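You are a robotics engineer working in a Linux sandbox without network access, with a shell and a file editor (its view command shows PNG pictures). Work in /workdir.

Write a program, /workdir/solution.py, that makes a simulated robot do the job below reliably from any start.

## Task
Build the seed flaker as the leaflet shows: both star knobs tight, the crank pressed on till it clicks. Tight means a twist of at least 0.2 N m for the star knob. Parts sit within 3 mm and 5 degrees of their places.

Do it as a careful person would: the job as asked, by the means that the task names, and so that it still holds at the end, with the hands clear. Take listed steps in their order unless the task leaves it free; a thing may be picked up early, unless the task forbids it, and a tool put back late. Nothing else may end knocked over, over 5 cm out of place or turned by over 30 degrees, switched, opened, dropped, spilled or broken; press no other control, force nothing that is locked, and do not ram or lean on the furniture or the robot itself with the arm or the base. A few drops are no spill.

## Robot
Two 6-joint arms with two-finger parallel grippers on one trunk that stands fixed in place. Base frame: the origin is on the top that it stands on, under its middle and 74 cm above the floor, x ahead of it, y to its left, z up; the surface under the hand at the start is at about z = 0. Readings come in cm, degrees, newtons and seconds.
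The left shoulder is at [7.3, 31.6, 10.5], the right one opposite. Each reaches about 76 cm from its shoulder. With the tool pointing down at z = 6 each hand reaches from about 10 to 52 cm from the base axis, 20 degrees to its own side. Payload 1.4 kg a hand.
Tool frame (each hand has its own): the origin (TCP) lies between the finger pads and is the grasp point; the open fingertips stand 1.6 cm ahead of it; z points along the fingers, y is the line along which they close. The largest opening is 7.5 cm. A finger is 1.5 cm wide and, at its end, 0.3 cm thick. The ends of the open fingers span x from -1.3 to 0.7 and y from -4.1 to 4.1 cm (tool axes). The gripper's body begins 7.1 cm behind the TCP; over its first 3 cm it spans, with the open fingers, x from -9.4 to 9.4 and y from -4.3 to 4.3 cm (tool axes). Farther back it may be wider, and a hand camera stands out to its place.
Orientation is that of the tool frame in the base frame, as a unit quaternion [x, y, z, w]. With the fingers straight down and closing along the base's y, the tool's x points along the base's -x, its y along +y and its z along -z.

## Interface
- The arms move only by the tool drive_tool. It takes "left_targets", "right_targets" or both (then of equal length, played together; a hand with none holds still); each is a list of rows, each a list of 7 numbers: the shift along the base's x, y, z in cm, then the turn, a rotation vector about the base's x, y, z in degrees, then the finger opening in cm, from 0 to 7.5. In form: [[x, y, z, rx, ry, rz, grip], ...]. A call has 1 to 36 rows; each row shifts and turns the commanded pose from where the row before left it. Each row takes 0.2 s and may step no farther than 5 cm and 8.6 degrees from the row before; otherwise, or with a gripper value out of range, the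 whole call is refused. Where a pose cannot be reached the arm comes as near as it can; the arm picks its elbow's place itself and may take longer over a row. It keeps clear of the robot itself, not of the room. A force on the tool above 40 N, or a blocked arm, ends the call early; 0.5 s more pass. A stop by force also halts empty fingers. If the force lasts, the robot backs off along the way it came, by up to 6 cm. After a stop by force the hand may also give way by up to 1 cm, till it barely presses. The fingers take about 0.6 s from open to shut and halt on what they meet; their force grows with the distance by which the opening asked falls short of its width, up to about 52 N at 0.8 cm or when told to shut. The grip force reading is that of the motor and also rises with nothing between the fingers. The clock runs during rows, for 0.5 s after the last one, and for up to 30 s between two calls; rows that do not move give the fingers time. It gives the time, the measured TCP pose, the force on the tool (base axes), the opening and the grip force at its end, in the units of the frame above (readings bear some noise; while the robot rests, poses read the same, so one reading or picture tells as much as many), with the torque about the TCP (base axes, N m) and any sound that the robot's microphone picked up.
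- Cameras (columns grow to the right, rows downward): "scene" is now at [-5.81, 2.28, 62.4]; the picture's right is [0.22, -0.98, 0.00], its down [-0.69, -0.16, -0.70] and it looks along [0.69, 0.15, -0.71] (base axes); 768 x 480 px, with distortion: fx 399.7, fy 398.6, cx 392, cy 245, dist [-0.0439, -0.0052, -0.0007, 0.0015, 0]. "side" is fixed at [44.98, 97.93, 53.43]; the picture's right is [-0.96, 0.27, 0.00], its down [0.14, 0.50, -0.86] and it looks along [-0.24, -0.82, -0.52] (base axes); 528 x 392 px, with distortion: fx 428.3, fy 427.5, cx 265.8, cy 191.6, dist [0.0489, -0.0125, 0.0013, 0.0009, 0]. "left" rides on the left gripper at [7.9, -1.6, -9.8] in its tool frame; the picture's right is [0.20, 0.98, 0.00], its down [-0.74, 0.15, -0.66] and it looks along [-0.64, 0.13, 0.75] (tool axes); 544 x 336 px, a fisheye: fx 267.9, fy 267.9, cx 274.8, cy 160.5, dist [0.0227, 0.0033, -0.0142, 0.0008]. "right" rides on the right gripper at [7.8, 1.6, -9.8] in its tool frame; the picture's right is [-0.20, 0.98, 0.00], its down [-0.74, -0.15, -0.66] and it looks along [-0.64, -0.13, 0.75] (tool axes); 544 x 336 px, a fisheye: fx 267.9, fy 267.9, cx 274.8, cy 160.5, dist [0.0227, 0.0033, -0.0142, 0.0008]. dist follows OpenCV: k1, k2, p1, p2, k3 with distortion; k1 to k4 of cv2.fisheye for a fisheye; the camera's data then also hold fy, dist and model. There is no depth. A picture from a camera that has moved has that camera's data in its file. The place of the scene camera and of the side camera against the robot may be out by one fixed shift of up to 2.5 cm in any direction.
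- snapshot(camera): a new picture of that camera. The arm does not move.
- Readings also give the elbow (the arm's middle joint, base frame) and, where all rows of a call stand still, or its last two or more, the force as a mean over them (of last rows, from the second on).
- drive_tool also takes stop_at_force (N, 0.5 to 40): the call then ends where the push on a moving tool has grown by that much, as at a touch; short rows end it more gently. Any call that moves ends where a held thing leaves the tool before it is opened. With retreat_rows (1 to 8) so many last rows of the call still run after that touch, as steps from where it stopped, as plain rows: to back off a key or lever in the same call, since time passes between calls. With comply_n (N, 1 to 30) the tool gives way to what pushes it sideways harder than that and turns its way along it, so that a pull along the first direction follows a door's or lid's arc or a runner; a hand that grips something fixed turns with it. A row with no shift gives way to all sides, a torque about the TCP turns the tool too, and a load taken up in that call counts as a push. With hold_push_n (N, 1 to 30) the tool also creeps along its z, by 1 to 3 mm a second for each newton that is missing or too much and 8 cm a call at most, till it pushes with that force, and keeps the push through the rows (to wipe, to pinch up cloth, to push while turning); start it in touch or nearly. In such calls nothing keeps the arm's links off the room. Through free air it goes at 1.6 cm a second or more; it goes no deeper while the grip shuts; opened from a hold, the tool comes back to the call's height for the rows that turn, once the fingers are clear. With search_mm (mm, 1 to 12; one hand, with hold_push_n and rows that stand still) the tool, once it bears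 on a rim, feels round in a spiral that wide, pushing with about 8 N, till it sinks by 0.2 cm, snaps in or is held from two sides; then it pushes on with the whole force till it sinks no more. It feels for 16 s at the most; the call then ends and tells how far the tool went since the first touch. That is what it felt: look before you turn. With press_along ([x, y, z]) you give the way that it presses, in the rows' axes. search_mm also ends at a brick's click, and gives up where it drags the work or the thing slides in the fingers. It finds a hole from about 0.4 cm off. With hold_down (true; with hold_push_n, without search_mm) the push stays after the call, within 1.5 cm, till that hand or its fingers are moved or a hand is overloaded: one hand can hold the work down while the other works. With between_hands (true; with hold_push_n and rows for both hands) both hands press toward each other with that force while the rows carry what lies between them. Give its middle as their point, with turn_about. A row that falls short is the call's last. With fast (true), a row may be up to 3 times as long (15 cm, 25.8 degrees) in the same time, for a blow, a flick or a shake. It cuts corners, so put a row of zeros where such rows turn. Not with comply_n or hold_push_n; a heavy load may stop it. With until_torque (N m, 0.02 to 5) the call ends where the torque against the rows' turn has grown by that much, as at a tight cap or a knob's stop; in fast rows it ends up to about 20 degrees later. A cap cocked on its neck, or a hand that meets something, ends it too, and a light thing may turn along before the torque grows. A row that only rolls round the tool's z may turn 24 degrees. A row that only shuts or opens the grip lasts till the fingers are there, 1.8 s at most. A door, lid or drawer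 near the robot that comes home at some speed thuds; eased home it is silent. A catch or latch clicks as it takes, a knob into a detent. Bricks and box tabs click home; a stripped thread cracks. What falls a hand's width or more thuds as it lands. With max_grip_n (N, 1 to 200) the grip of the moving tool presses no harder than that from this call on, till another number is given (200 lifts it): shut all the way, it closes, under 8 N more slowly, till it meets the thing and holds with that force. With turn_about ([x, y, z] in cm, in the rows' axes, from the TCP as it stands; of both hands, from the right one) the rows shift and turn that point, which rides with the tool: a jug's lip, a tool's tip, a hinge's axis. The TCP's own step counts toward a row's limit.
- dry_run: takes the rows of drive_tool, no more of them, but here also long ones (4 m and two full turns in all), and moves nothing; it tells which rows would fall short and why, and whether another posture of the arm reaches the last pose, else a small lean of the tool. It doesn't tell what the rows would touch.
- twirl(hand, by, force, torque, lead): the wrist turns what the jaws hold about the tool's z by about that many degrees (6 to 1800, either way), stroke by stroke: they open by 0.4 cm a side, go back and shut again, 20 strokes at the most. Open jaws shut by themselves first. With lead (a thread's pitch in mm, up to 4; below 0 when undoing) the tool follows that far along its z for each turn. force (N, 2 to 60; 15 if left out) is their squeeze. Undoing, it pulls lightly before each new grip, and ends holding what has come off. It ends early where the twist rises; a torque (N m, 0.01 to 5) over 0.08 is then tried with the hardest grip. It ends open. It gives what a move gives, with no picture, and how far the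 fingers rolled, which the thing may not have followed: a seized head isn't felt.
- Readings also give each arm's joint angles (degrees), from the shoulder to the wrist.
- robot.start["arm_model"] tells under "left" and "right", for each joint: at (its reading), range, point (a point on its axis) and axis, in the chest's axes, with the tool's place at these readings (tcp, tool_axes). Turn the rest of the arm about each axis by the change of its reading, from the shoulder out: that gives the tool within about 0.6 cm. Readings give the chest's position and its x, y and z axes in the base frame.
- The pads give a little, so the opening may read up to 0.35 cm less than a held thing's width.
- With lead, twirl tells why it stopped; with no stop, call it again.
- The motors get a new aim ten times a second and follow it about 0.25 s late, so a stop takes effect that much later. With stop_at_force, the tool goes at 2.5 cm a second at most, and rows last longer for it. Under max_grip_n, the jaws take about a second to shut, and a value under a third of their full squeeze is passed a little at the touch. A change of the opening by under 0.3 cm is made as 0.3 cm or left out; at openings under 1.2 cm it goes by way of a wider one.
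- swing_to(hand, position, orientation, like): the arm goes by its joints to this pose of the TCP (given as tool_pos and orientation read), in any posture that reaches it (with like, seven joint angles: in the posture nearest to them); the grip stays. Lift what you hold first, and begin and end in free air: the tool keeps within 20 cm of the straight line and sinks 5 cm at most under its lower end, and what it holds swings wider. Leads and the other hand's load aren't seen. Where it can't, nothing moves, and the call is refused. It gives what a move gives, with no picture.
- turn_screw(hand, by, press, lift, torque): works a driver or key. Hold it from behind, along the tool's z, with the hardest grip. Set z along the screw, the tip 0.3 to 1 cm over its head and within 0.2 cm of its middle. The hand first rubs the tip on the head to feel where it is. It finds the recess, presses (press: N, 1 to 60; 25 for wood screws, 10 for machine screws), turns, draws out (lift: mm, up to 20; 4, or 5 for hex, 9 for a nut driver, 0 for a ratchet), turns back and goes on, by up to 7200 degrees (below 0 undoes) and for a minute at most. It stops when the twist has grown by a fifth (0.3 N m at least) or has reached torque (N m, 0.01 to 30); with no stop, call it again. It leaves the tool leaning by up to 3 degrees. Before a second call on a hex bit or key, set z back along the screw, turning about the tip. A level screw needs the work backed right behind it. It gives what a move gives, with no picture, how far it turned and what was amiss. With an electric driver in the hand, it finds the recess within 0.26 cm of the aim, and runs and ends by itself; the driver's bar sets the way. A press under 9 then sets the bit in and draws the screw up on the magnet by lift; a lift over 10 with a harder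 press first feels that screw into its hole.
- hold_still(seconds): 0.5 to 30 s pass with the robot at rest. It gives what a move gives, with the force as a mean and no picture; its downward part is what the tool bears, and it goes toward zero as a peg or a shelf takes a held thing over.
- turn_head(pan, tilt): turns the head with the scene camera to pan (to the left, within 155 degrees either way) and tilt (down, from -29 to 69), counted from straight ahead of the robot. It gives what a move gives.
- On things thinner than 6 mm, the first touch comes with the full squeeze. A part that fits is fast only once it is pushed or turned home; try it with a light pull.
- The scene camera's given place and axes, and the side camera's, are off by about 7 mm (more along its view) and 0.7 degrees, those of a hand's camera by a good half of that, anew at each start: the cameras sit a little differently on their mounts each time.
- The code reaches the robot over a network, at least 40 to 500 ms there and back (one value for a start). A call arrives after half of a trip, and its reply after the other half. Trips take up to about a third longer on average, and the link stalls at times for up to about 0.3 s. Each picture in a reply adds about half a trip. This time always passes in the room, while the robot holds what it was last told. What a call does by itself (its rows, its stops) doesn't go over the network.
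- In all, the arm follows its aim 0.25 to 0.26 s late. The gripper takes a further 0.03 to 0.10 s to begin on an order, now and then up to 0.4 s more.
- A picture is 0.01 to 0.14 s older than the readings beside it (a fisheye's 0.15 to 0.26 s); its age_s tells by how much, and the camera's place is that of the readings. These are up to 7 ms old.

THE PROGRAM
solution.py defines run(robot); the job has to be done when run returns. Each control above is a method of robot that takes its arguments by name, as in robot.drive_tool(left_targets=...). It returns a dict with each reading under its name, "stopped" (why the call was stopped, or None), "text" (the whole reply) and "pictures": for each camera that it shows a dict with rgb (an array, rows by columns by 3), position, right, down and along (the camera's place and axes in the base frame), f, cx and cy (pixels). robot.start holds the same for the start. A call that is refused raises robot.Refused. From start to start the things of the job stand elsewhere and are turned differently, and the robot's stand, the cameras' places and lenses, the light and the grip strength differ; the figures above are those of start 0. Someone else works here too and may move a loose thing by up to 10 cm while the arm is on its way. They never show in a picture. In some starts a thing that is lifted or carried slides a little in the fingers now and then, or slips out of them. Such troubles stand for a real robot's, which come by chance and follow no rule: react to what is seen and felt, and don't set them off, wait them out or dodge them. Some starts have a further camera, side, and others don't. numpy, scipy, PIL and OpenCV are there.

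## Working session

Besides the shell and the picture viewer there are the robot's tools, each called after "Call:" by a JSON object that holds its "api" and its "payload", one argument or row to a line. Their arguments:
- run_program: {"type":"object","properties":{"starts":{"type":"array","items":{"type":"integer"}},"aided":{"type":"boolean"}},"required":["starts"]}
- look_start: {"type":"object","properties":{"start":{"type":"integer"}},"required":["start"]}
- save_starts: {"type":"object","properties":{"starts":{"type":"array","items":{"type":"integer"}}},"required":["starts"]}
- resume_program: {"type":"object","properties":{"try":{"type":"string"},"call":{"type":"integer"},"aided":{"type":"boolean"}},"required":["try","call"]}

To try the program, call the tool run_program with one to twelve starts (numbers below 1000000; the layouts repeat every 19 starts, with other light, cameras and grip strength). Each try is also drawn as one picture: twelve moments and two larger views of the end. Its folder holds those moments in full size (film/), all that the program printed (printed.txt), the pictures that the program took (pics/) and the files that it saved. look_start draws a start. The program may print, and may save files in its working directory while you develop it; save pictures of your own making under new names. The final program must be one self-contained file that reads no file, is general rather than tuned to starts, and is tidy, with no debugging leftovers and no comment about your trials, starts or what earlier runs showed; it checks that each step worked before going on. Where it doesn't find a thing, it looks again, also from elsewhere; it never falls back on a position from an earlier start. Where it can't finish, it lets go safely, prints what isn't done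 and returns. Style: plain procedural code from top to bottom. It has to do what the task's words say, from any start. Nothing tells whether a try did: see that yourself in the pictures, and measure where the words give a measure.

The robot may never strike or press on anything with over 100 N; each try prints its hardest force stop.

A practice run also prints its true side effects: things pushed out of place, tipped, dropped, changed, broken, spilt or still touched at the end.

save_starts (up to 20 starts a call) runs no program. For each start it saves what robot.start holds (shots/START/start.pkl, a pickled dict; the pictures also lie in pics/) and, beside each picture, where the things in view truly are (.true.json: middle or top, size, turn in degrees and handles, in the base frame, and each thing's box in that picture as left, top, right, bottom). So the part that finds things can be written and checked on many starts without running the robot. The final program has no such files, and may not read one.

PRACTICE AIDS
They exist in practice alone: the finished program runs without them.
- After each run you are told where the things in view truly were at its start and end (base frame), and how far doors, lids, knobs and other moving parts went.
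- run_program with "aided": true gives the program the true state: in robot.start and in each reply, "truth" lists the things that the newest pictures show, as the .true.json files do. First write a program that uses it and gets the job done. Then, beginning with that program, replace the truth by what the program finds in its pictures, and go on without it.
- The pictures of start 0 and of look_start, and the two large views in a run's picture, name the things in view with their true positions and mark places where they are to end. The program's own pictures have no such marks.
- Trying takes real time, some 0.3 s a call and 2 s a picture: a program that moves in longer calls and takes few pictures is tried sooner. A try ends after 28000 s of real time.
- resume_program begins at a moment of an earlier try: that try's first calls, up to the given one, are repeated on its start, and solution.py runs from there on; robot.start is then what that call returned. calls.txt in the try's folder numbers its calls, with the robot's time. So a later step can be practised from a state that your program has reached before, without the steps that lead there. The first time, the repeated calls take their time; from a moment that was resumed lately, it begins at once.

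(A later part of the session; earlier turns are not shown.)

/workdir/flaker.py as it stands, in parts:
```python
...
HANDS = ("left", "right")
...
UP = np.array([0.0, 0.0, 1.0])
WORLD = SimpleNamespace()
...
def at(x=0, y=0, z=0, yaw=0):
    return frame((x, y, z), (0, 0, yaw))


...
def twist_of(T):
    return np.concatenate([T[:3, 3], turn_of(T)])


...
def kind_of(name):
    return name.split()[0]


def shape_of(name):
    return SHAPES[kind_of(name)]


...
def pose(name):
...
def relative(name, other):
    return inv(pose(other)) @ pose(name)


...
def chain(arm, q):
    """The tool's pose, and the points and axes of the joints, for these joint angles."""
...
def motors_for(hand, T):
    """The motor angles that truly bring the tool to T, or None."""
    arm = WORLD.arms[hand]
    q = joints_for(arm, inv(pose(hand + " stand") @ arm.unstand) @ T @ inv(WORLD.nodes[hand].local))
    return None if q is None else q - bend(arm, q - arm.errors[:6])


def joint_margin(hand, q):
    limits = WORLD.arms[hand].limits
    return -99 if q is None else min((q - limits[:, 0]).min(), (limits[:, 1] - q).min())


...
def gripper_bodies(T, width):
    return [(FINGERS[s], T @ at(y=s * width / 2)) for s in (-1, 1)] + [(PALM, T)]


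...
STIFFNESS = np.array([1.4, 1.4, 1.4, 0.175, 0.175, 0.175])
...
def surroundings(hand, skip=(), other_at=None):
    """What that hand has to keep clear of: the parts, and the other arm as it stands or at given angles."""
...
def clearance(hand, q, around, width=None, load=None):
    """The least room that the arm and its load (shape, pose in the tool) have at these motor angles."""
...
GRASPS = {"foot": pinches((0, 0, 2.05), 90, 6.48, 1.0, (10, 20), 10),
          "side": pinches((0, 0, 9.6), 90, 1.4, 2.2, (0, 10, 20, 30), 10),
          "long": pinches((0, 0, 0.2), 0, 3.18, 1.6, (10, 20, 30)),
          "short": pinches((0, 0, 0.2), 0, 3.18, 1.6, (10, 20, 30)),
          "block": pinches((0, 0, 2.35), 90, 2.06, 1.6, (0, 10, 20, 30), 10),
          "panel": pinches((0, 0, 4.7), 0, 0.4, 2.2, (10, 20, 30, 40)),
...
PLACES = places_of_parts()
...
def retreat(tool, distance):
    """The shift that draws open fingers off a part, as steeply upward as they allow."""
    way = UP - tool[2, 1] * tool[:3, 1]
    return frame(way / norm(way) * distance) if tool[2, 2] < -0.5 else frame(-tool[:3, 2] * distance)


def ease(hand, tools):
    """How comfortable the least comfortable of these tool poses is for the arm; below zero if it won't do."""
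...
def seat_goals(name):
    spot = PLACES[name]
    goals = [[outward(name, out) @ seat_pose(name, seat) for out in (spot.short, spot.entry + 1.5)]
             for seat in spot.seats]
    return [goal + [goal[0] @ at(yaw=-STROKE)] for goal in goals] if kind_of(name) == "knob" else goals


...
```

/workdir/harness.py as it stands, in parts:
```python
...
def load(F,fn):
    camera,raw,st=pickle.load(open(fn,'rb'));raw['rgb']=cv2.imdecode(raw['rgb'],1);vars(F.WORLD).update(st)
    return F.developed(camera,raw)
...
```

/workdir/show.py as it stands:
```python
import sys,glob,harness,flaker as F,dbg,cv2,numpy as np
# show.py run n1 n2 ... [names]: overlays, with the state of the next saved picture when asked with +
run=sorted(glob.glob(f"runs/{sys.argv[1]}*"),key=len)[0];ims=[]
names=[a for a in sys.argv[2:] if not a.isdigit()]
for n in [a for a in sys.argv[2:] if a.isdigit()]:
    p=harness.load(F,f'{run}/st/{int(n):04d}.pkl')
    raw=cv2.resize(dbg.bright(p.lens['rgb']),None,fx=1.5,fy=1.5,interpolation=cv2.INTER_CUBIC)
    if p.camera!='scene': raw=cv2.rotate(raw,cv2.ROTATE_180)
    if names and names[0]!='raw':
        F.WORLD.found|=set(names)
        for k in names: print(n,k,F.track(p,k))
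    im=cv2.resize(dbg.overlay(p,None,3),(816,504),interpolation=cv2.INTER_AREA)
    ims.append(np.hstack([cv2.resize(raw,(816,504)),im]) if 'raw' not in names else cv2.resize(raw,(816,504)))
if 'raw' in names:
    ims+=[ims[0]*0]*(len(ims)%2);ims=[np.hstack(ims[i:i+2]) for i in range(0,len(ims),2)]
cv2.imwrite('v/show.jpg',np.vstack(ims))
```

View /workdir/v/show.jpg

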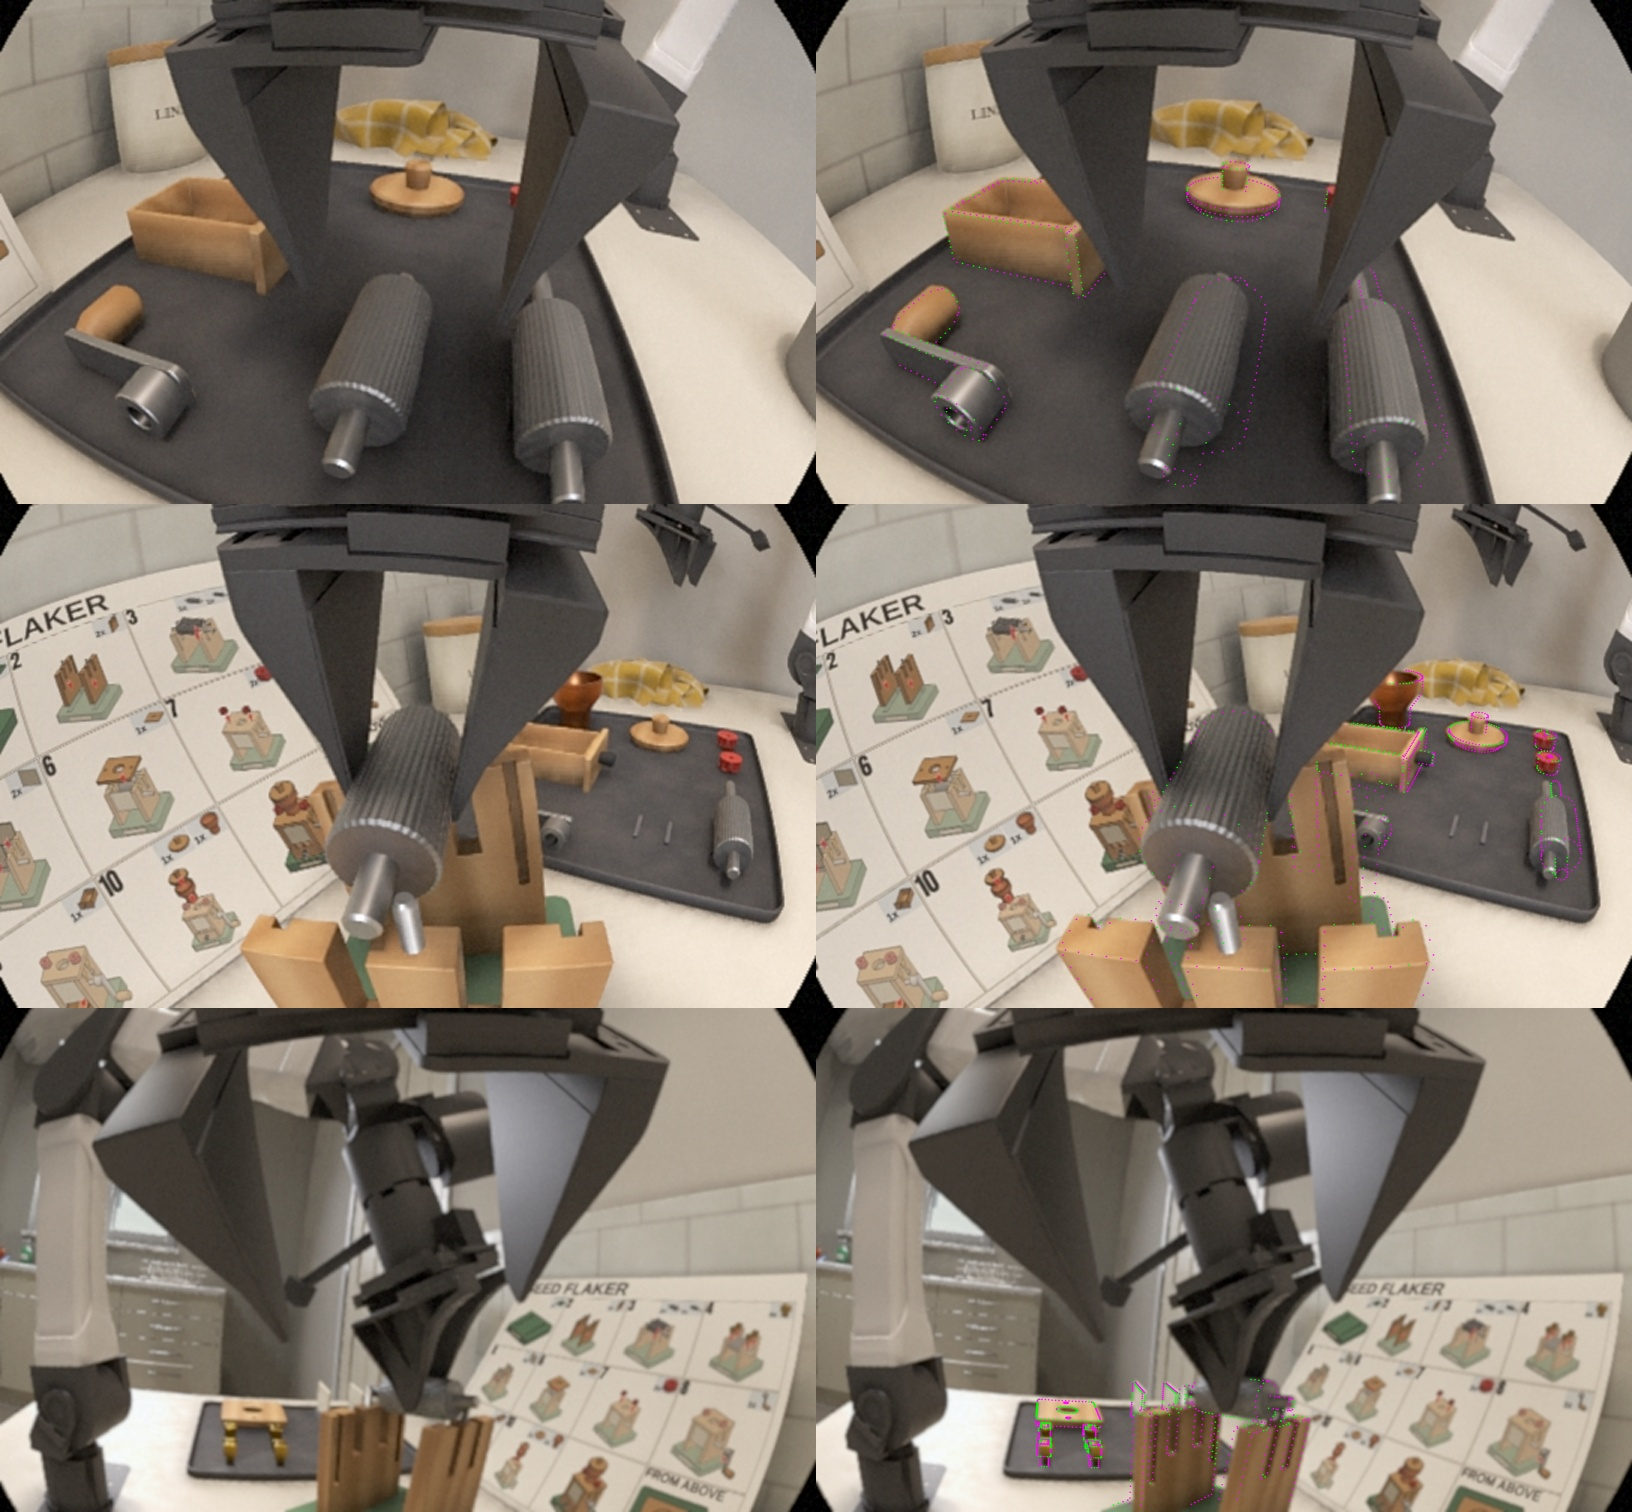

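```bash
cd /workdir && cat > t2.py <<'E'
import harness,flaker as F,pickle,sys,glob
from flaker import *
from collections import defaultdict
D=defaultdict(list)
for d in sorted(glob.glob('runs/035*'))+glob.glob('runs/03[13]*'):
    ck=sorted(glob.glob(d+'/ck_*'))[0];n,st=pickle.load(open(ck,'rb'))
    rec=pickle.load(open(d+'/rec.pkl','rb'))
    for n,hs,fn in rec:
        for h,(qa,qr,holds,f,t) in hs.items():
            if fn=='settle':
                arm=st['arms'][h];T,p,a=chain(arm,qr)
                unit=np.cross(a,(T@at(z=1))[:3,3]-p)@(-UP/100)/STIFFNESS
                D[d,h,holds and kind_of(holds)].append(np.r_[qr-qa,unit])
for (d,h,k),v in D.items():
    if k is None: print(d,h,len(v),np.median(v,0)[:6],np.std(v,0)[:6])
for (d,h,k),v in D.items():
    if k and (d,h,None) in D:
        m=np.median(v,0);e=m[:6]-np.median(D[d,h,None],0)[:6]
        print(d[5:],h[0],k,len(v),e,m[6:],'%.1f'%(e@m[6:]/(m[6:]@m[6:])))
E
python3 t2.py
```

```text
runs/035_start1 left 23 [ 0.27 -0.51 -0.45  0.31  0.52  0.29] [0.26 0.7  0.79 0.53 0.59 0.5 ]
runs/035_start1 right 1 [ 0.11 -0.1  -0.43  0.16  0.28  0.31] [0. 0. 0. 0. 0. 0.]
runs/035_start14 left 8 [ 0.2  -0.83 -0.06  0.29  0.46  0.2 ] [0.39 0.34 0.43 0.27 0.39 0.38]
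runs/035_start17 left 23 [ 0.25 -0.29 -0.56  0.48  0.53  0.47] [0.23 0.15 0.18 0.19 0.17 0.29]
runs/035_start18 left 7 [ 0.24 -0.67 -0.1   0.08  0.64  0.39] [0.18 0.11 0.35 0.34 0.17 0.14]
runs/035_start6 left 44 [ 0.56 -0.63 -0.94  0.96  0.56  0.54] [5.76 2.73 2.11 2.24 0.96 1.71]
runs/035_start8 left 8 [ 0.2  -0.52 -0.33  0.27  0.48  0.26] [0.1  0.14 0.18 0.13 0.14 0.15]
runs/033_start0 right 6 [ 0.01 -1.23  1.04 -0.62  0.05 -0.24] [0.27 0.48 0.75 0.84 0.51 0.32]
runs/033_start0 left 2 [ 0.88 -1.42 -0.59  0.88  1.29  1.56] [0.76 0.4  1.   1.22 0.83 0.77]
035_start1 l side 6 [0.12 0.3  0.28 0.08 0.05 0.21] [ 0.    0.18  0.2   0.15 -0.03  0.  ] 1.3
035_start1 l short 5 [-0.05  1.    0.67  0.87  0.27  0.07] [0.   0.19 0.21 0.27 0.07 0.02] 3.7
035_start1 l long 4 [ 0.13  0.96  0.79  2.1  -0.87  0.52] [ 0.    0.16  0.26  0.65 -0.26  0.12] 3.4
035_start1 l block 22 [ 0.01  0.27 -0.02  0.16 -0.05  0.02] [ 0.    0.19  0.2   0.2  -0.09 -0.  ] 0.7
035_start1 l panel 7 [ 0.04  0.23 -0.37  0.68  0.24  0.09] [0.   0.16 0.22 0.35 0.19 0.01] 1.1
035_start1 l top 4 [-0.13  0.24 -0.03  0.37 -0.11  0.13] [ 0.    0.19  0.21  0.23 -0.1  -0.  ] 1.0
035_start1 l knob 22 [ 0.06  0.07 -0.68  0.74  0.01  1.65] [ 0.    0.2   0.2   0.19 -0.06 -0.  ] 0.1
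035_start1 r knob 2 [-0.1  -0.5   0.46 -0.32 -0.31  0.05] [ 0.    0.23  0.19  0.13  0.02 -0.  ] -0.7
035_start14 l side 11 [-0.08  0.27  0.11  0.44 -0.13 -0.01] [ 0.    0.17  0.21  0.26 -0.09  0.  ] 1.3
035_start14 l short 4 [ 0.16  0.89  0.58  1.71 -0.83  0.45] [ 0.    0.19  0.23  0.38 -0.26  0.09] 3.9
035_start17 l side 9 [-0.02  0.02  0.59  0.15 -0.14 -0.24] [ 0.    0.18  0.23  0.4  -0.16  0.01] 0.8
035_start17 l short 6 [-0.21  0.86  0.88  2.06 -0.5   0.1 ] [ 0.    0.2   0.24  0.48 -0.11  0.08] 4.1
035_start17 l long 5 [-0.04  0.93  0.57  2.47 -0.96  0.1 ] [ 0.    0.18  0.26  0.64 -0.22  0.12] 3.7
035_start17 l block 13 [ 0.04  0.42 -0.24 -0.02 -0.08  0.05] [ 0.    0.2   0.2   0.17 -0.09  0.01] 0.3
035_start17 l panel 6 [ 0.27  0.23 -0.2  -0.22  0.33  0.37] [ 0.    0.19  0.21  0.25  0.35 -0.  ] 0.2
035_start17 l top 4 [-0.05  0.23  0.44 -0.33 -0.28 -0.03] [ 0.    0.21  0.2   0.2  -0.12  0.01] 0.7
035_start17 l knob 26 [ 0.09 -0.15 -0.15 -0.05 -0.22  0.09] [ 0.    0.18  0.19  0.09 -0.04  0.01] -0.6
035_start18 l side 12 [ 0.2   0.36  0.11  0.01  0.08 -0.02] [ 0.    0.19  0.18 -0.    0.07 -0.  ] 1.3
035_start18 l short 130 [-0.53  0.09  0.96  0.77 -1.24 -0.43] [ 0.    0.2   0.22  0.33 -0.19  0.07] 2.9
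035_start6 l side 13 [ 0.34  0.67 -0.08  0.08  0.17  0.28] [ 0.    0.16  0.18  0.03  0.03 -0.  ] 1.6
035_start6 l short 5 [ 0.2   1.03  0.88  1.31 -0.94  0.26] [ 0.    0.18  0.23  0.38 -0.22  0.08] 3.9
035_start6 l long 4 [ 0.53  1.    0.79  2.8  -0.54  0.66] [ 0.    0.16  0.27  0.71 -0.19  0.12] 3.9
035_start6 l block 22 [ 0.07  0.54 -0.35  0.21  0.04 -0.05] [0.   0.17 0.19 0.05 0.01 0.  ] 0.6
035_start6 l panel 11 [-0.16  0.54 -0.48 -0.03 -0.13 -0.34] [0.   0.2  0.19 0.16 0.08 0.01] -0.0
035_start6 l top 3 [-0.03  0.88 -0.8   0.28 -0.2  -0.23] [ 0.    0.19  0.21  0.23 -0.08  0.  ] 0.6
035_start6 l knob 10 [ 0.35  0.64 -0.83  0.48  0.17  0.18] [0.   0.16 0.19 0.07 0.   0.  ] -0.3
035_start8 l side 8 [-0.02  0.16  0.21  0.08 -0.11 -0.05] [ 0.    0.17  0.19  0.11  0.04 -0.01] 0.9
035_start8 l short 3 [0.24 0.66 0.83 0.67 0.54 0.21] [0.   0.19 0.21 0.27 0.1  0.02] 3.3
035_start8 l long 6 [ 0.35  0.9   0.82  3.23 -0.47  0.73] [ 0.    0.17  0.28  0.79 -0.14  0.12] 4.0
035_start8 l block 1 [-14.63  -7.01   8.16  -6.14  -2.53 -18.37] [ 0.    0.17  0.2   0.21 -0.   -0.  ] -6.9
033_start0 r drawer 5 [0.46 0.82 0.43 0.43 0.39 0.61] [ 0.    0.29  0.23  0.47  0.14 -0.01] 1.5
033_start0 r hopper 21 [ 0.23  0.02  1.42  0.69 -0.15  0.36] [ 0.    0.35  0.25  0.67 -0.1  -0.01] 1.3
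033_start0 l lid 6 [-0.97  1.18  0.45 -0.47 -0.93 -0.91] [0.   0.19 0.26 0.75 0.1  0.02] -0.2
```

```bash
cd /workdir && cat > why.py <<'E'
import harness,flaker as F,pickle,sys,glob
from flaker import *
def load(run,ck):
    d=sorted(glob.glob(f'runs/{run}*'),key=len)[0]
    n,st=pickle.load(open(f'{d}/ck_{ck}.pkl','rb'));vars(WORLD).update(st)
def why(name,start=None,goals=None):
    start=pose(name) if start is None else start;goals=goals or seat_goals(name);spare=PLACES[name].spare
    print(name,twist_of(start),'foot',twist_of(pose('foot')))
    for hand in HANDS:
        ar=surroundings(hand,[name],[]);rows=[]
        for g in GRASPS[kind_of(name)]:
            tool=start@g.T;q=motors_for(hand,tool);m=joint_margin(hand,q)
            c=clearance(hand,q,ar,g.width+g.spare) if m>0 else -9
            best=(-99,-9)
            for goal in goals:
                tools=[T@g.T for T in goal];mm=min(joint_margin(hand,motors_for(hand,t)) for t in tools+[retreat(tools[0],3)@tools[0]])
                if mm>0 and tools[0][2,2]<.1:
                    cc=min(clearance(hand,motors_for(hand,t),ar,g.width+min(spare,g.spare)) for t in tools)
                    if (mm>3,cc)>(best[0]>3,best[1]): best=(mm,cc)
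            rows.append('%.0f/%.2f>%.0f/%.2f'%(m,c,*best))
        print(hand,' '.join(rows[:24]))
if __name__=='__main__':
    load(sys.argv[1],sys.argv[2]);why(sys.argv[3])
E
python3 why.py 035_start14 short_roller 'long roller'; python3 why.py 035_start1 knob_2 crank; python3 why.py 035_start17 knob_1 'knob 2'; W=200 ./lg 035_start6 21 72 | grep -v ' [lr][0-9]*} .*) $'
```

```text
long roller [55.43  4.22  1.6   0.02 -0.02 85.38] foot [ 33.06  21.27   0.01   0.1    0.04 -68.37]
left -99/-9.00>36/0.13 -99/-9.00>37/0.31 -99/-9.00>31/0.25 -99/-9.00>-99/-9.00 -99/-9.00>-99/-9.00 -99/-9.00>-99/-9.00
right -99/-9.00>-99/-9.00 -99/-9.00>-99/-9.00 -99/-9.00>-99/-9.00 -99/-9.00>-99/-9.00 -99/-9.00>32/0.31 -99/-9.00>47/0.25
crank [ 42.72   7.53   1.47   0.03  -0.09 -89.09] foot [ 33.84  23.01   0.     0.03   0.21 -66.46]
left 15/0.80>9/-0.02 37/0.66>21/-0.18 58/0.56>31/-0.08 -25/-9.00>-99/-9.00 -30/-9.00>-99/-9.00 -99/-9.00>-99/-9.00
right -99/-9.00>-99/-9.00 22/0.66>-99/-9.00 46/0.56>-99/-9.00 -16/-9.00>-99/-9.00 -99/-9.00>-99/-9.00 -99/-9.00>-99/-9.00
knob 2 [ 24.47 -13.69   0.45  -0.    -0.01   0.01] foot [ 33.93  29.36   0.03   0.1    0.28 -60.7 ]
left 13/0.38>5/0.01 8/0.38>5/0.01 -8/-9.00>5/0.01 -38/-9.00>5/0.01 -55/-9.00>5/0.01 -25/-9.00>5/0.01 19/0.33>8/-0.04 6/0.33>8/-0.04 -10/-9.00>8/-0.04 -99/-9.00>8/-0.04 -99/-9.00>8/-0.04 -99/-9.00>8/-0.04 4/0.38>5/0.01 9/0.38>5/0.01 14/0.38>5/0.01 18/0.38>5/0.01 19/0.38>5/0.01 17/0.38>5/0.01 -4/-9.00>8/-0.04 10/0.33>8/-0.04 22/0.33>8/-0.04 30/0.33>8/-0.04 32/0.33>8/-0.04 28/0.33>8/-0.04
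right 45/0.37>-99/-9.00 47/0.37>-99/-9.00 46/0.37>-99/-9.00 43/0.37>-99/-9.00 39/0.37>-99/-9.00 11/0.37>-99/-9.00 44/0.32>-99/-9.00 42/0.32>-99/-9.00 43/0.32>-99/-9.00 45/0.32>-99/-9.00 37/0.32>-99/-9.00 6/0.32>-99/-9.00 -20/-9.00>-99/-9.00 -51/-9.00>-99/-9.00 -42/-9.00>-99/-9.00 -11/-9.00>-99/-9.00 20/0.37>-99/-9.00 40/0.37>-99/-9.00 -24/-9.00>-99/-9.00 -52/-9.00>-99/-9.00 -44/-9.00>-99/-9.00 -15/-9.00>-99/-9.00 16/0.32>-99/-9.00 42/0.32>-99/-9.00

23 pic left |foot q0.87 c0.91 s2 a40 
23 over foot [-0.16 0.08 -0.43 -0.75 0.51 -0.17]
25 pic left |foot q0.88 c0.87 s1 a40 
25 over foot [-0.1 -0.06 -0.07 -0.03 0.02 0.21]
27 at foot [ 0.01 0.01 -0.01 -0.14 0.19 0.07] 6.51
28 slid [ -2.03 -4.87 0.39 -11.54 2.9 -6.89]
29 slid [ -2.09 -4.77 0.57 -14.57 4.32 -6.37]
30 slid [ -0.72 -2.68 0.42 -14.16 3.64 -5.98]
35 pic left |foot q0.90 c0.77 s7 a42 
37 pic left |foot q0.86 c0.68 s9 a41 
37 over foot [ 0.14 -0.18 0. -0.14 0.25 0.34]
39 at foot [-0.05 -0.03 -0.04 -0.07 0.24 0.2 ] 6.51
40 slid [-0.59 -3.03 0.12 -6.42 0.54 -4.55]
41 slid [ -0.59 -3.08 0.15 -10.6 0.77 -4.49]
42 slid [ -0.6 -2.72 0.21 -14.15 1.31 -5.08]
47 pic left |foot q0.88 c0.69 s4 a37 
49 pic left |foot q0.85 c0.67 s11 a40 
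49 over foot [ 0.03 -0.13 -0.01 0.19 -0.18 0.13]
51 at foot [ 0.08 0.1 -0.01 -0.14 0.43 0.25] 6.51
52 slid [-0.42 -2.92 0.12 -6.06 0.63 -3.62]
53 slid [ -0.45 -2.95 0.12 -10.13 0.86 -3.68]
54 slid [ -0.5 -2.42 0.13 -13.59 1.3 -4.87]
59 pic left |foot q0.87 c0.69 s5 a39 
61 pic left |foot q0.86 c0.63 s13 a40 
61 over foot [ 0.08 -0.13 -0.01 -0.01 0.02 -0.12]
63 at foot [-0.04 0.03 -0.1 0.08 -0.06 -0.22] 6.51
64 slid [-0.33 -2.58 0.12 -5.46 0.59 -3.79]
65 slid [-0.34 -2.59 0.15 -9.55 0.69 -3.63]
66 slid [ -0.42 -2.3 0.18 -13.45 1.19 -4.33]
71 pic left |foot q0.83 c0.74 s4 a39 
71 TROUBLE the foot can't be brought into reach
71 CHECK t71
```

```bash
cd /workdir && W=200 ./lg 035_start6 26 47; W=200 ./lg 035_start6 178 210 | grep -E "slid|foot"; python3 show.py 035_start6 25 35 47 71 raw
```

```text
26 l8} t=122 ([33.22, 27.67, 2.96], [0.8, -0.2, 1.8], 7.5) 
27 l1} t=124 ([33.23, 27.66, 2.93], [-3.7, 0.5, 2.5], 6.51) 
27 at foot [ 0.01 0.01 -0.01 -0.14 0.19 0.07] 6.51
28 l34} t=132 ([27.79, 22.75, 3.19], [-6.5, 5.8, -6.9], 6.52) 
28 slid [ -2.03 -4.87 0.39 -11.54 2.9 -6.89]
29 l3} t=133 ([27.99, 22.82, 3.34], [-16.0, 3.5, -8.8], 6.52) 
29 slid [ -2.09 -4.77 0.57 -14.57 4.32 -6.37]
30 l3} t=135 ([30.39, 22.23, 3.21], [-12.7, 2.6, -8.4], 6.52) 
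30 slid [ -0.72 -2.68 0.42 -14.16 3.64 -5.98]
31 l4} t=136 ([30.0, 22.14, 3.08], [-1.9, 3.4, -1.6], 6.52) 
32 l2} t=138 ([29.99, 22.15, 3.05], [-2.1, -0.1, 0.2], 6.52) 
33 l1} t=139 ([29.76, 22.19, 3.01], [-1.4, 1.1, -0.2], 7.5) 
34 l5} t=141 ([29.55, 22.13, 6.06], [0.8, 0.4, -2.1], 7.5) 
35 pic left |foot q0.90 c0.77 s7 a42 
36 l14} t=145 ([29.77, 21.96, 5.39], [0.3, -0.6, 0.5], 7.5) 
37 pic left |foot q0.86 c0.68 s9 a41 
37 over foot [ 0.14 -0.18 0. -0.14 0.25 0.34]
38 l7} t=148 ([29.95, 22.09, 3.0], [-0.1, -0.6, 1.8], 7.5) 
39 l1} t=150 ([29.96, 22.13, 2.95], [0.9, -1.4, 2.5], 6.51) 
39 at foot [-0.05 -0.03 -0.04 -0.07 0.24 0.2 ] 6.51
40 l4} t=152 ([29.97, 22.07, 3.02], [-9.1, -0.9, -12.0], 6.51) 
40 slid [-0.59 -3.03 0.12 -6.42 0.54 -4.55]
41 l3} t=153 ([30.08, 22.12, 3.02], [-13.3, 0.5, -10.5], 6.51) 
41 slid [ -0.59 -3.08 0.15 -10.6 0.77 -4.49]
42 l3} t=155 ([30.55, 22.28, 3.04], [-14.7, 0.0, -10.6], 6.51) 
42 slid [ -0.6 -2.72 0.21 -14.15 1.31 -5.08]
43 l3} t=156 ([30.17, 22.02, 3.03], [-1.2, 0.7, 1.0], 6.51) 
44 l2} t=157 ([30.15, 21.98, 3.07], [4.8, 0.1, -0.4], 6.51) 
45 l1} t=159 ([30.16, 21.94, 3.06], [2.9, 0.0, -0.8], 7.5) 
46 l5} t=161 ([30.0, 21.91, 6.24], [0.0, 0.8, -2.2], 7.5) 
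47 pic left |foot q0.88 c0.69 s4 a37 
178 pic left |foot q0.85 c0.65 s3 a38 
178 TROUBLE the foot can't be brought into reach
184 pic left |foot q0.86 c0.70 s6 a41 
184 over foot [ 0.12 -0.24 -0.03 -0.06 -0.2 -0.18]
186 pic left |foot q0.85 c0.63 s3 a39 
186 over foot [ 0.04 -0.02 0. 0.1 -0.06 0.2 ]
188 at foot [-0. -0. -0.08 0.07 -0.11 0.03] 6.51
189 slid [-0.18 -2.35 0.1 -4.94 0.42 -2.81]
190 slid [-0.21 -2.38 0.1 -8.81 0.51 -2.77]
191 slid [ -0.26 -2.41 0.12 -12.65 0.72 -2.8 ]
196 pic left |foot q0.85 c0.70 s4 a39 
198 pic left |foot q0.89 c0.69 s7 a40 
198 over foot [ 0.07 -0.21 0.01 -0.13 -0.09 0.04]
200 pic left |foot q0.86 c0.66 s2 a39 
200 over foot [-0.02 -0.05 -0.03 -0.14 -0.16 -0.14]
202 at foot [-0.1 -0.01 -0.02 -0.02 -0.23 0.01] 6.51
203 slid [-0.19 -2.35 0.08 -4.6 0.39 -2.81]
204 slid [-0.2 -2.39 0.08 -9.16 0.5 -2.99]
205 slid [ -0.24 -2.06 0.14 -12.78 0.67 -3.03]
210 pic left |foot q0.86 c0.70 s2 a38 
210 CHECK slide_foot
```

View /workdir/v/show.jpg

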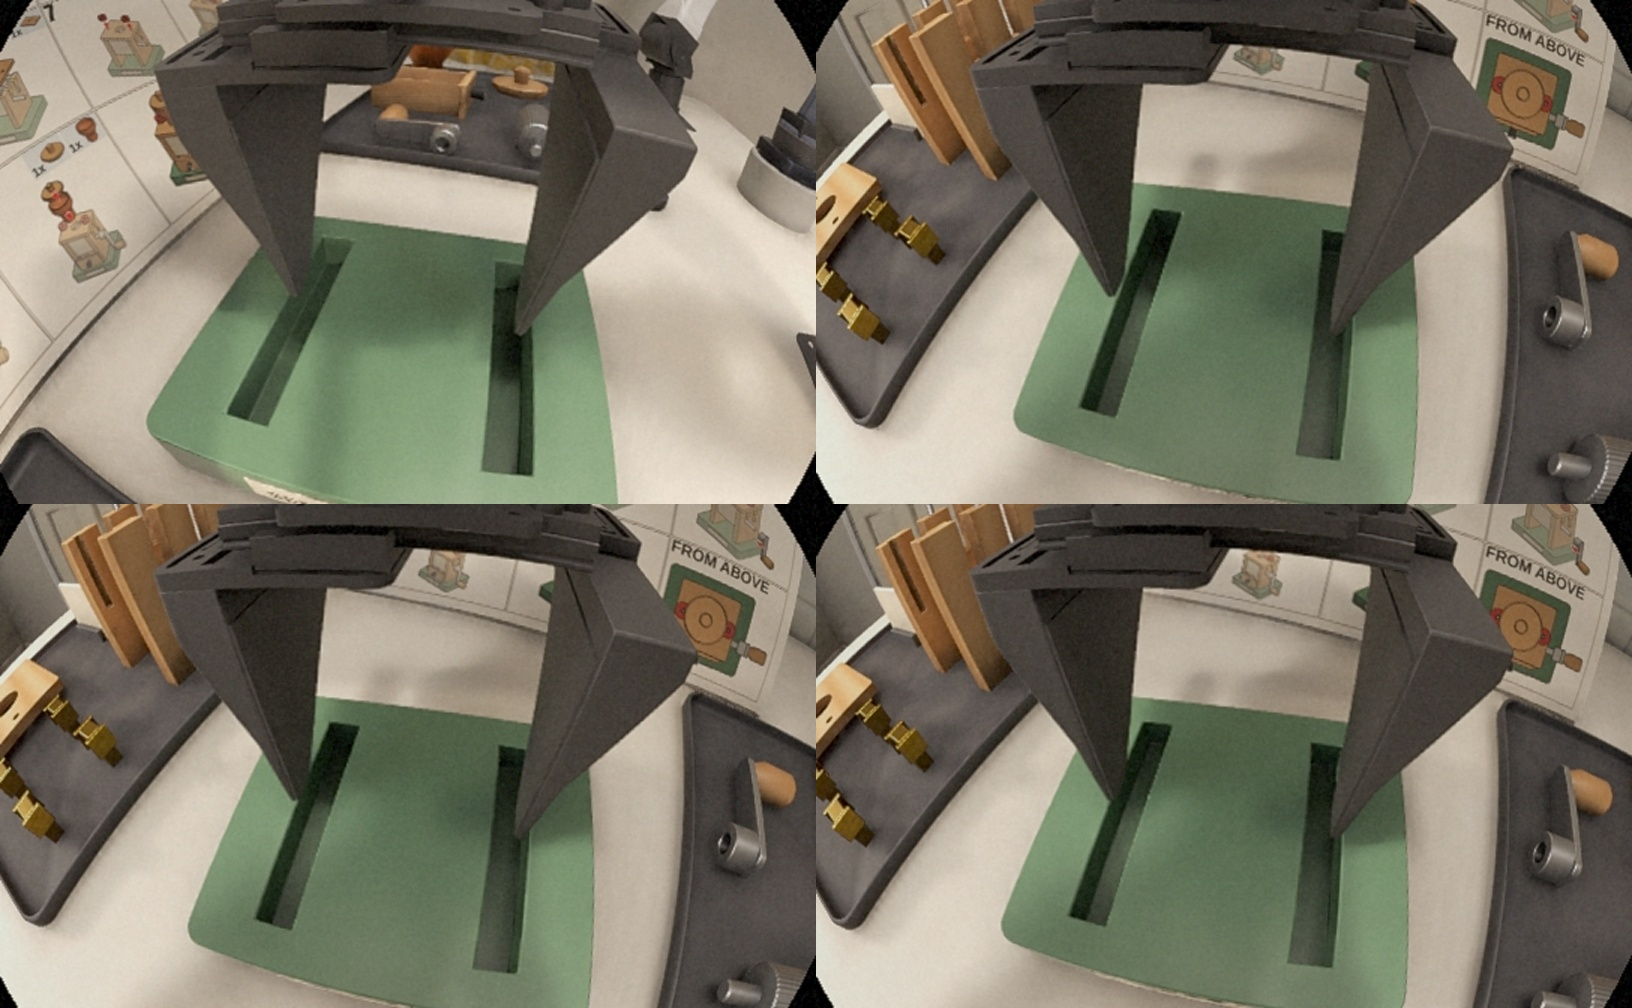

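```bash
cd /workdir && cat > t1.py <<'E'
from why import *
def detail(hand,name,g,goal,w):
    for T in goal:
        tool=T@g.T;out=[]
        for k,(s,B) in enumerate(gripper_bodies(tool,w)):
            out+=[(round(gap(s,B,shape_of(p),pose(p)),2),k,p) for p in WORLD.found-{name}]
        print(sorted(out)[:3],motors_for(hand,tool))
load('035_start17','knob_1');n='knob 2'
for p in ('side 1','side 2','top','knob 1','block 2','block 4'): print(p,twist_of(inv(WORLD.seats[p])@relative(p,'foot')))
g=GRASPS['knob'][0]
for goal in seat_goals(n):
    if ease('left',[T@g.T for T in goal])>0: detail('left',n,g,goal,3.55)
load('035_start1','knob_2');n='crank'
for p in ('side 1','side 2','top','knob 1','long roller'): print(p,twist_of(inv(WORLD.seats[p])@relative(p,'foot')))
for g in GRASPS['crank'][:3]:
  for i,goal in enumerate(seat_goals(n)):
    if ease('left',[T@g.T for T in goal])>0: print(i);detail('left',n,g,goal[:1],1.49)
E
python3 t1.py; W=220 ./lg 035_start6 476 601 | grep -v ' [lr][0-9]*} .*) $' | cut -c1-170 | awk 'NR<45 || NR>75'
```

```text
side 1 [ 0.01  0.06 -0.1  -0.35 -0.77  0.36]
side 2 [ 0.03 -0.08 -0.3   0.91 -0.44 -0.41]
top [-0.06 -0.09  0.01  0.06  0.09  0.53]
knob 1 [ 0.05 -0.09 -0.11 -0.02 -0.16  0.  ]
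block 2 [-0.04  0.02 -0.   -0.14 -0.17  0.24]
block 4 [-0.02 -0.06  0.02  0.04  0.01 -0.03]
[(np.float64(0.01), 1, 'top'), (np.float64(0.6), 0, 'top'), (np.float64(0.93), 1, 'block 4')] [ 8.15 11.98 84.61 76.06 99.04 37.33]
[(np.float64(1.89), 0, 'side 2'), (np.float64(1.89), 1, 'side 2'), (np.float64(1.95), 0, 'top')] [ 8.13 12.89 78.41 81.35 99.04 37.31]
[(np.float64(0.01), 0, 'top'), (np.float64(0.01), 1, 'top'), (np.float64(0.97), 0, 'block 4')] [ 11.58  12.04  84.37  81.15  83.69 -68.56]
side 1 [ 0.03  0.03  0.18 -0.04 -0.05 -0.12]
side 2 [ 0.02 -0.01 -0.04  0.01 -0.42  0.08]
top [ 0.04 -0.04  0.05  0.1  -0.17 -0.45]
knob 1 [-0.01 -0.06  0.02  0.05 -0.13 -0.  ]
long roller [-0.05  0.04 -0.04  0.   -0.07 -0.08]
0
[(np.float64(-0.02), 1, 'knob 2'), (np.float64(0.57), 1, 'top'), (np.float64(0.94), 1, 'block 2')] [21.27 18.86 87.55 71.72 91.16 42.47]
0
[(np.float64(-0.18), 1, 'knob 2'), (np.float64(0.53), 1, 'top'), (np.float64(0.84), 1, 'block 4')] [ 27.02   8.94  98.88  60.4  102.47  47.3 ]
1
[(np.float64(-0.22), 1, 'top'), (np.float64(0.4), 1, 'knob 2'), (np.float64(0.5), 1, 'block 2')] [17.01 30.05 79.22 80.64 81.7  37.19]
0
[(np.float64(-0.08), 1, 'knob 2'), (np.float64(0.3), 1, 'top'), (np.float64(0.59), 1, 'block 4')] [ 33.91   0.96 109.6   49.81 115.67  51.39]
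1
[(np.float64(-0.59), 1, 'knob 2'), (np.float64(0.13), 1, 'top'), (np.float64(0.49), 1, 'side 2')] [21.54 18.75 90.99 68.4  91.15 42.73]

476 pic right |foot q0.95 c0.66 s1 a5 |side 2 q0.77 c0.97 s0 a13 |top q0.77 c0.52 s2 a27 
476 seated top [Y, Y] [ 0.04 -0.01 0.01 0.07 -0.01 -0.01] [ 0.02 -0.07 0.04 0.07 -0.01 -0.01]
476 CHECK top
476 TIME wall 1396 robot 1092 cpu 159
476 TROUBLE the left arm finds no clear way
476 CHECK t476
482 pic left |knob 1 q0.30 c0.89 s2 a33 BAD |knob 1 wide q0.71 c0.96 s1 a33 
482 over knob 1 [-0.78 0.9 0.07 -0.23 -0.15 -0.5 ]
484 pic left |knob 1 q0.75 c0.96 s0 a32 
484 over knob 1 [-0.03 0.11 0.11 -0.07 0.06 0.06]
486 at knob 1 [ 0.14 -0.12 0.18 0.16 0.3 0.24] 2.52
489 pic left |top q0.88 c0.93 s13 a43 |side 1 q0.66 c0.93 s0 a6 |side 1 wide q0.87 c0.93 s1 a6 |side 2 q0.58 c0.60 s1 a7 |side 2 wide q0.86 c0.60 s0 a6 |knob 1 q0.77 c0.7
491 pic right |foot q0.79 c0.77 s0 a24 |side 2 q0.76 c0.85 s1 a15 |top q0.83 c0.96 s2 a34 |side 1 q0.86 c0.78 s0 a11 |knob 1 q0.55 c0.92 s0 a5 BAD
494 pic left |top q0.90 c0.96 s2 a44 |side 1 q0.82 c0.93 s1 a6 |side 2 q0.74 c0.60 s1 a8 |knob 1 q0.73 c0.75 s1 a23 
495 pic right |foot q0.93 c0.90 s2 a6 |side 2 q0.68 c0.98 s1 a17 |side 2 wide q0.74 c0.98 s0 a15 |top q0.85 c0.78 s2 a38 |side 1 q0.73 c0.60 s0 a6 |knob 1 q0.42 c0.60 s0 
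495 line knob 1 0.18 [ 0.52 -1.68 0. ] [1.68 1.12 1.02] [1. 1. 1. 1. 1. 1.]
496 line knob 1 0.28 [-0.09 1.52 0. ] [1.52 1.2 0.62] [ True True True True True True]
497 line knob 1 0.19 [ 0.94 -1.33 0. ] [1.33 0.87 1.34] [ True True True True True True]
498 line knob 1 0.30 [-0.3 0.91 0. ] [0.91 0.68 0.6 ] [ True True True True True True]
499 line knob 1 0.28 [ 0.42 -0.67 0. ] [0.67 0.41 0.61] [ True True True True True True]
500 line knob 1 0.27 [-0.79 0.71 0. ] [0.79 0.35 0.94] [ True True True True True True]
501 line knob 1 0.18 [ 0.53 -1.19 0. ] [1.19 0.74 0.87] [ True False False False True True]
502 line knob 1 0.28 [-0.8 -0.11 0. ] [0.8 0.45 0.59] [ True True True True True True]
503 line knob 1 0.17 [ 0.44 -0.84 0. ] [0.84 0.49 0.66] [ True True True True True True]
504 entered knob 1 -0.12 [ 0.1 -0.94 0. ] [0.66 0.67 1.13 5.92 6.11 7.98]
505 l18, 'until_torque': 0.35} t=1273 ([30.23, 26.31, 15.85], [1.4, 0.3, 0.6], 2.49) stopped in row 11 (left hand): the torque grew by the amount asked; the commanded pos
507 pull 0.10460542905642355
509 l19, 'until_torque': 0.35} t=1284 ([30.37, 26.23, 15.81], [0.9, 0.8, 8.9], 2.49) 
510 pull 0.06986572059864748
514 pic left |top q0.88 c0.93 s4 a42 |side 1 q0.67 c0.95 s0 a6 |side 2 q0.47 c0.60 s1 a9 BAD |side 2 wide q0.71 c0.60 s1 a5 |knob 1 q0.65 c0.87 s3 a35 |knob 1 wide q0.68 
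516 l18, 'until_torque': 0.25} t=1300 ([30.45, 26.51, 15.31], [-1.7, 0.4, -5.8], 2.49) 
516 stroke 0 0.84 [0.19, -0.11, 0.13] None
519 pic left |top q0.88 c0.96 s3 a42 |side 1 q0.64 c0.93 s0 a5 |side 2 q0.58 c0.60 s0 a7 |side 2 wide q0.82 c0.60 s0 a6 |knob 1 q0.64 c0.90 s4 a35 |knob 1 wide q0.65 c0.9
521 l18, 'until_torque': 0.25} t=1316 ([30.57, 26.23, 15.69], [-1.3, 0.0, -0.5], 2.49) 
521 stroke 1 0.88 [0.08, -0.24, 0.07] None
525 l18, 'until_torque': 0.25} t=1328 ([30.58, 26.37, 15.54], [0.9, 0.2, -1.3], 2.49) 
525 stroke 2 0.85 [0.12, -0.19, 0.08] None
529 l18, 'until_torque': 0.25} t=1339 ([30.46, 26.31, 15.67], [0.1, -0.4, -1.2], 2.49) 
529 stroke 3 0.82 [0.03, -0.03, 0.08] None
533 l18, 'until_torque': 0.25} t=1351 ([30.48, 26.4, 15.74], [-1.3, 0.8, -3.7], 2.49) 
533 stroke 4 0.79 [0.06, -0.18, 0.09] None
536 pic left |top q0.87 c0.96 s5 a43 |side 1 q0.66 c0.93 s0 a5 |side 2 q0.79 c0.60 s0 a6 |knob 1 q0.74 c0.89 s4 a34 
538 l18, 'until_torque': 0.25} t=1366 ([30.51, 26.35, 15.75], [-1.7, 0.8, 0.8], 2.5) 
597 stroke 19 0.17 [0.04, 0.13, 0.02] stopped in row 18 (left hand): the torque grew by the amount asked; the commanded pose is now the measured one
598 twist -100 0.32
599 twist -104 0.86
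600 twist -108 1.16
601 TROUBLE the left arm can't reach
601 CHECK t601
601 TROUBLE the left arm can't reach
601 CHECK t601
601 TROUBLE the left arm can't reach
601 CHECK t601
601 TROUBLE the left arm can't reach
601 CHECK t601
601 TROUBLE the left arm can't reach
```

```bash
cd /workdir && W=220 ./lg 035_start17 383 420 | cut -c1-200; grep -h "twist" runs/035_start1/log.txt runs/035_start17/log.txt | tr '\n' ';'; W=250 ./lg 035_start8 127 136
```

```text
383 l18, 'until_torque': 0.25} t=1004 ([33.36, 33.96, 15.18], [-0.9, 1.8, 1.4], 2.47) 
383 stroke 4 0.49 [0.3, -0.26, 0.04] None
384 l1} t=1006 ([32.98, 33.8, 15.25], [-1.9, 1.5, -0.5], 3.56) 
385 l18} t=1010 ([32.22, 32.36, 15.06], [-0.1, 0.1, 3.1], 3.56) 
386 pic left |top q0.83 c0.97 s9 a42 |foot q0.42 c0.72 s3 a7 BAD |foot wide q0.95 c0.92 s0 a6 |side 1 q0.63 c0.95 s0 a9 |side 1 wide q0.83 c0.95 s2 a5 |side 2 q0.54 c0.87 s6 a12 BAD |side 2 wide q0.79
387 l1} t=1012 ([32.31, 32.24, 15.07], [-0.4, -2.0, 3.9], 2.48) 
388 l18, 'until_torque': 0.25} t=1016 ([33.31, 33.93, 15.21], [1.2, -0.7, 3.1], 2.47) 
388 stroke 5 0.51 [0.3, -0.29, 0.05] None
389 l1} t=1018 ([32.91, 33.8, 15.21], [0.9, 0.1, 3.1], 3.56) 
390 l18} t=1022 ([31.42, 32.03, 15.05], [-1.5, -2.2, 4.6], 3.56) 
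391 l1} t=1023 ([31.26, 31.88, 15.06], [-3.2, -3.1, 4.8], 2.12) 
391 TROUBLE the fingers didn't close well on the knob 1
391 CHECK t391
392 l1} t=1024 ([31.45, 31.96, 15.02], [-2.1, -2.8, 3.5], 3.31) 
393 l7} t=1026 ([31.18, 31.85, 16.8], [-2.3, 0.1, -2.1], 3.31) 
394 l33} t=1034 ([-8.04, 67.36, 16.29], [0.2, -1.3, -2.0], 3.31) 
395 r26} t=1040 ([27.9, -38.15, 20.47], [0.4, 1.2, 0.3], 7.51) 
396 l32} t=1047 ([33.19, 32.97, 17.5], [-0.4, -0.9, 1.1], 3.62) 
397 pic left |top q0.89 c0.93 s12 a43 |foot q0.77 c0.60 s1 a3 |side 1 q0.89 c0.60 s0 a4 |knob 1 q0.77 c0.87 s10 a31 
398 l7} t=1050 ([33.37, 32.52, 16.85], [1.1, 0.7, 10.3], 3.62) 
399 l1} t=1051 ([33.38, 32.52, 16.85], [1.0, 0.7, 10.5], 3.62) 
400 l3} t=1052 ([33.38, 32.52, 16.83], [0.5, 1.0, 9.1], 3.62) 
401 pic left |top q0.41 c0.81 s6 a44 BAD |top wide q0.82 c0.84 s24 a44 |foot q0.94 c0.60 s0 a4 |knob 1 q0.84 c0.93 s9 a31 
402 l1} t=1054 ([33.08, 32.87, 17.06], [-2.4, 0.0, 9.1], 0.0) 
402 TROUBLE the fingers didn't close well on the knob 1
402 CHECK t402
403 l1} t=1055 ([33.31, 32.94, 17.03], [-0.8, 1.0, 7.7], 1.19) 
404 l7} t=1057 ([33.24, 33.27, 19.72], [-1.8, -0.5, -3.3], 1.21) 
405 r7} t=1059 ([27.84, -38.15, 23.42], [-0.8, -0.5, -3.3], 7.51) 
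406 l25} t=1065 ([-7.94, 67.9, 17.64], [1.4, -1.5, -0.6], 1.21) 
407 r5} t=1067 ([27.73, -38.15, 20.38], [2.4, -0.1, 0.8], 7.51) 
408 l32} t=1074 ([33.49, 32.66, 18.63], [-0.2, -1.1, 1.4], 3.6) 
409 pic left |top q0.87 c0.95 s9 a37 |foot q0.24 c0.60 s2 a3 BAD |knob 1 q0.77 c0.84 s6 a32 
410 l8} t=1077 ([33.45, 32.82, 15.42], [3.0, -0.8, 1.7], 3.6) 
411 l1} t=1078 ([33.44, 32.82, 15.42], [2.8, -1.1, 1.5], 3.6) 
412 l3} t=1079 ([33.58, 32.81, 15.39], [-1.5, 0.0, -0.4], 3.6) 
413 pic left |top q0.87 c0.87 s2 a43 |knob 1 q0.77 c0.87 s5 a35 
414 l1} t=1081 ([33.63, 32.73, 15.39], [-1.5, -0.5, -0.8], 2.59) 
415 l18, 'until_torque': 0.25} t=1085 ([33.68, 32.73, 15.52], [0.1, -0.6, -1.8], 2.59) stopped in row 11 (left hand): the torque grew by the amount asked; the commanded pose is now the measured one {'
415 stroke 0 0.43 [0.11, -0.06, -0.07] stopped in row 11 (left hand): the torque grew by the amount asked; the commanded pose is now the measured one
416 l3} t=1086 ([33.67, 32.69, 15.54], [2.2, 0.1, 1.0], 2.57) 
416 twist -55 0.01
417 l3} t=1088 ([33.67, 32.71, 15.55], [2.0, 0.0, 0.2], 2.57) 
417 twist -59 0.04
418 l3} t=1089 ([33.67, 32.7, 15.56], [1.0, -0.5, -0.3], 2.57) 
418 twist -63 0.05
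419 l3} t=1090 ([33.66, 32.68, 15.54], [1.1, -0.4, -1.2], 2.57) 
419 twist -67 0.02
420 l3} t=1092 ([33.68, 32.75, 15.54], [1.7, -0.9, 0.6], 2.57) 
420 twist -71 0.01
375 twist -16 0.00;376 twist -20 -0.00;377 twist -24 0.00;378 twist -28 0.03;379 twist -32 0.03;380 twist -36 0.03;381 twist -40 0.03;382 twist -44 0.02;383 twist -48 0.03;384 twist -52 0.02;385 twist -56 0.05;386 twist -60 0.03;387 twist -64 0.06;388 twist -68 0.03;389 twist -72 0.03;390 twist -76 0.03;391 twist -80 0.05;392 twist -84 0.06;393 twist -88 0.06;394 twist -92 0.03;395 twist -96 0.03;396 twist -100 0.10;397 twist -104 0.07;398 twist -108 0.06;407 twist -96 0.05;408 twist -100 0.07;409 twist -104 0.09;410 twist -108 0.02;415 twist -90 0.07;416 twist -94 0.14;417 twist -98 0.14;418 twist -102 0.16;419 twist -106 0.13;424 twist -2 0.24;425 twist -6 0.33;426 twist -10 0.36;427 twist -14 0.42;505 twist -85 0.02;506 twist -89 0.03;507 twist -93 0.03;508 twist -97 0.02;509 twist -101 0.02;510 twist -105 -0.04;511 twist -109 0.02;587 twist -15 0.20;588 twist -19 0.26;589 twist -23 0.29;590 twist -27 0.36;591 twist -31 0.38;416 twist -55 0.01;417 twist -59 0.04;418 twist -63 0.05;419 twist -67 0.02;420 twist -71 0.01;421 twist -75 0.00;422 twist -79 0.03;423 twist -83 0.01;424 twist -87 -0.01;425 twist -91 0.02;426 twist -95 0.04;427 twist -99 -0.01;428 twist -103 -0.01;429 twist -107 0.01;494 twist -0 0.37;495 twist -4 0.53;
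127 l31} t=341 ([27.29, 42.1, 6.28], [0.3, -0.2, 1.1], 5.18) 
128 pic left |block 1 q0.75 c0.94 s2 a42 
128 over block 1 [ 0. 0. -0.05 -0.11 0.39 -0.31]
129 l8} t=343 ([27.24, 42.13, 3.95], [0.4, -1.2, 1.5], 3.66) 
130 l1} t=344 ([27.23, 42.14, 3.94], [-0.3, -0.5, 2.4], 2.01) 
130 at block 1 [ 0.04 0. -0.18 0.05 0.04 -0.02] 2.01
131 l5} t=346 ([26.92, 41.95, 6.99], [-0.4, -2.2, -2.3], 2.01) 
132 l23} t=348 ([31.72, 34.21, 17.08], [-1.5, 1.3, -1.7], 0.0) stopped in row 7 (left hand): the held thing left the tool; the commanded pose is now the measured one {'stopped in row 7 (left hand)': 'the held thing left the tool; the commanded pose i
132 TROUBLE the left arm was stopped on its way: stopped in row 7 (left hand): the held thing left the tool; the commanded pose is now the measured one
132 CHECK t132
133 l1} t=349 ([31.71, 34.22, 17.07], [-0.8, 0.0, 0.1], 1.19) 
134 l27} t=355 ([-11.74, 69.91, 18.17], [2.5, -3.7, -2.4], 1.19) 
135 r20} t=359 ([24.89, -38.16, 19.59], [2.5, 0.4, 2.2], 7.49) 
136 l25} t=365 ([31.33, 41.18, 11.74], [2.0, 1.5, 0.7], 7.49) 
```

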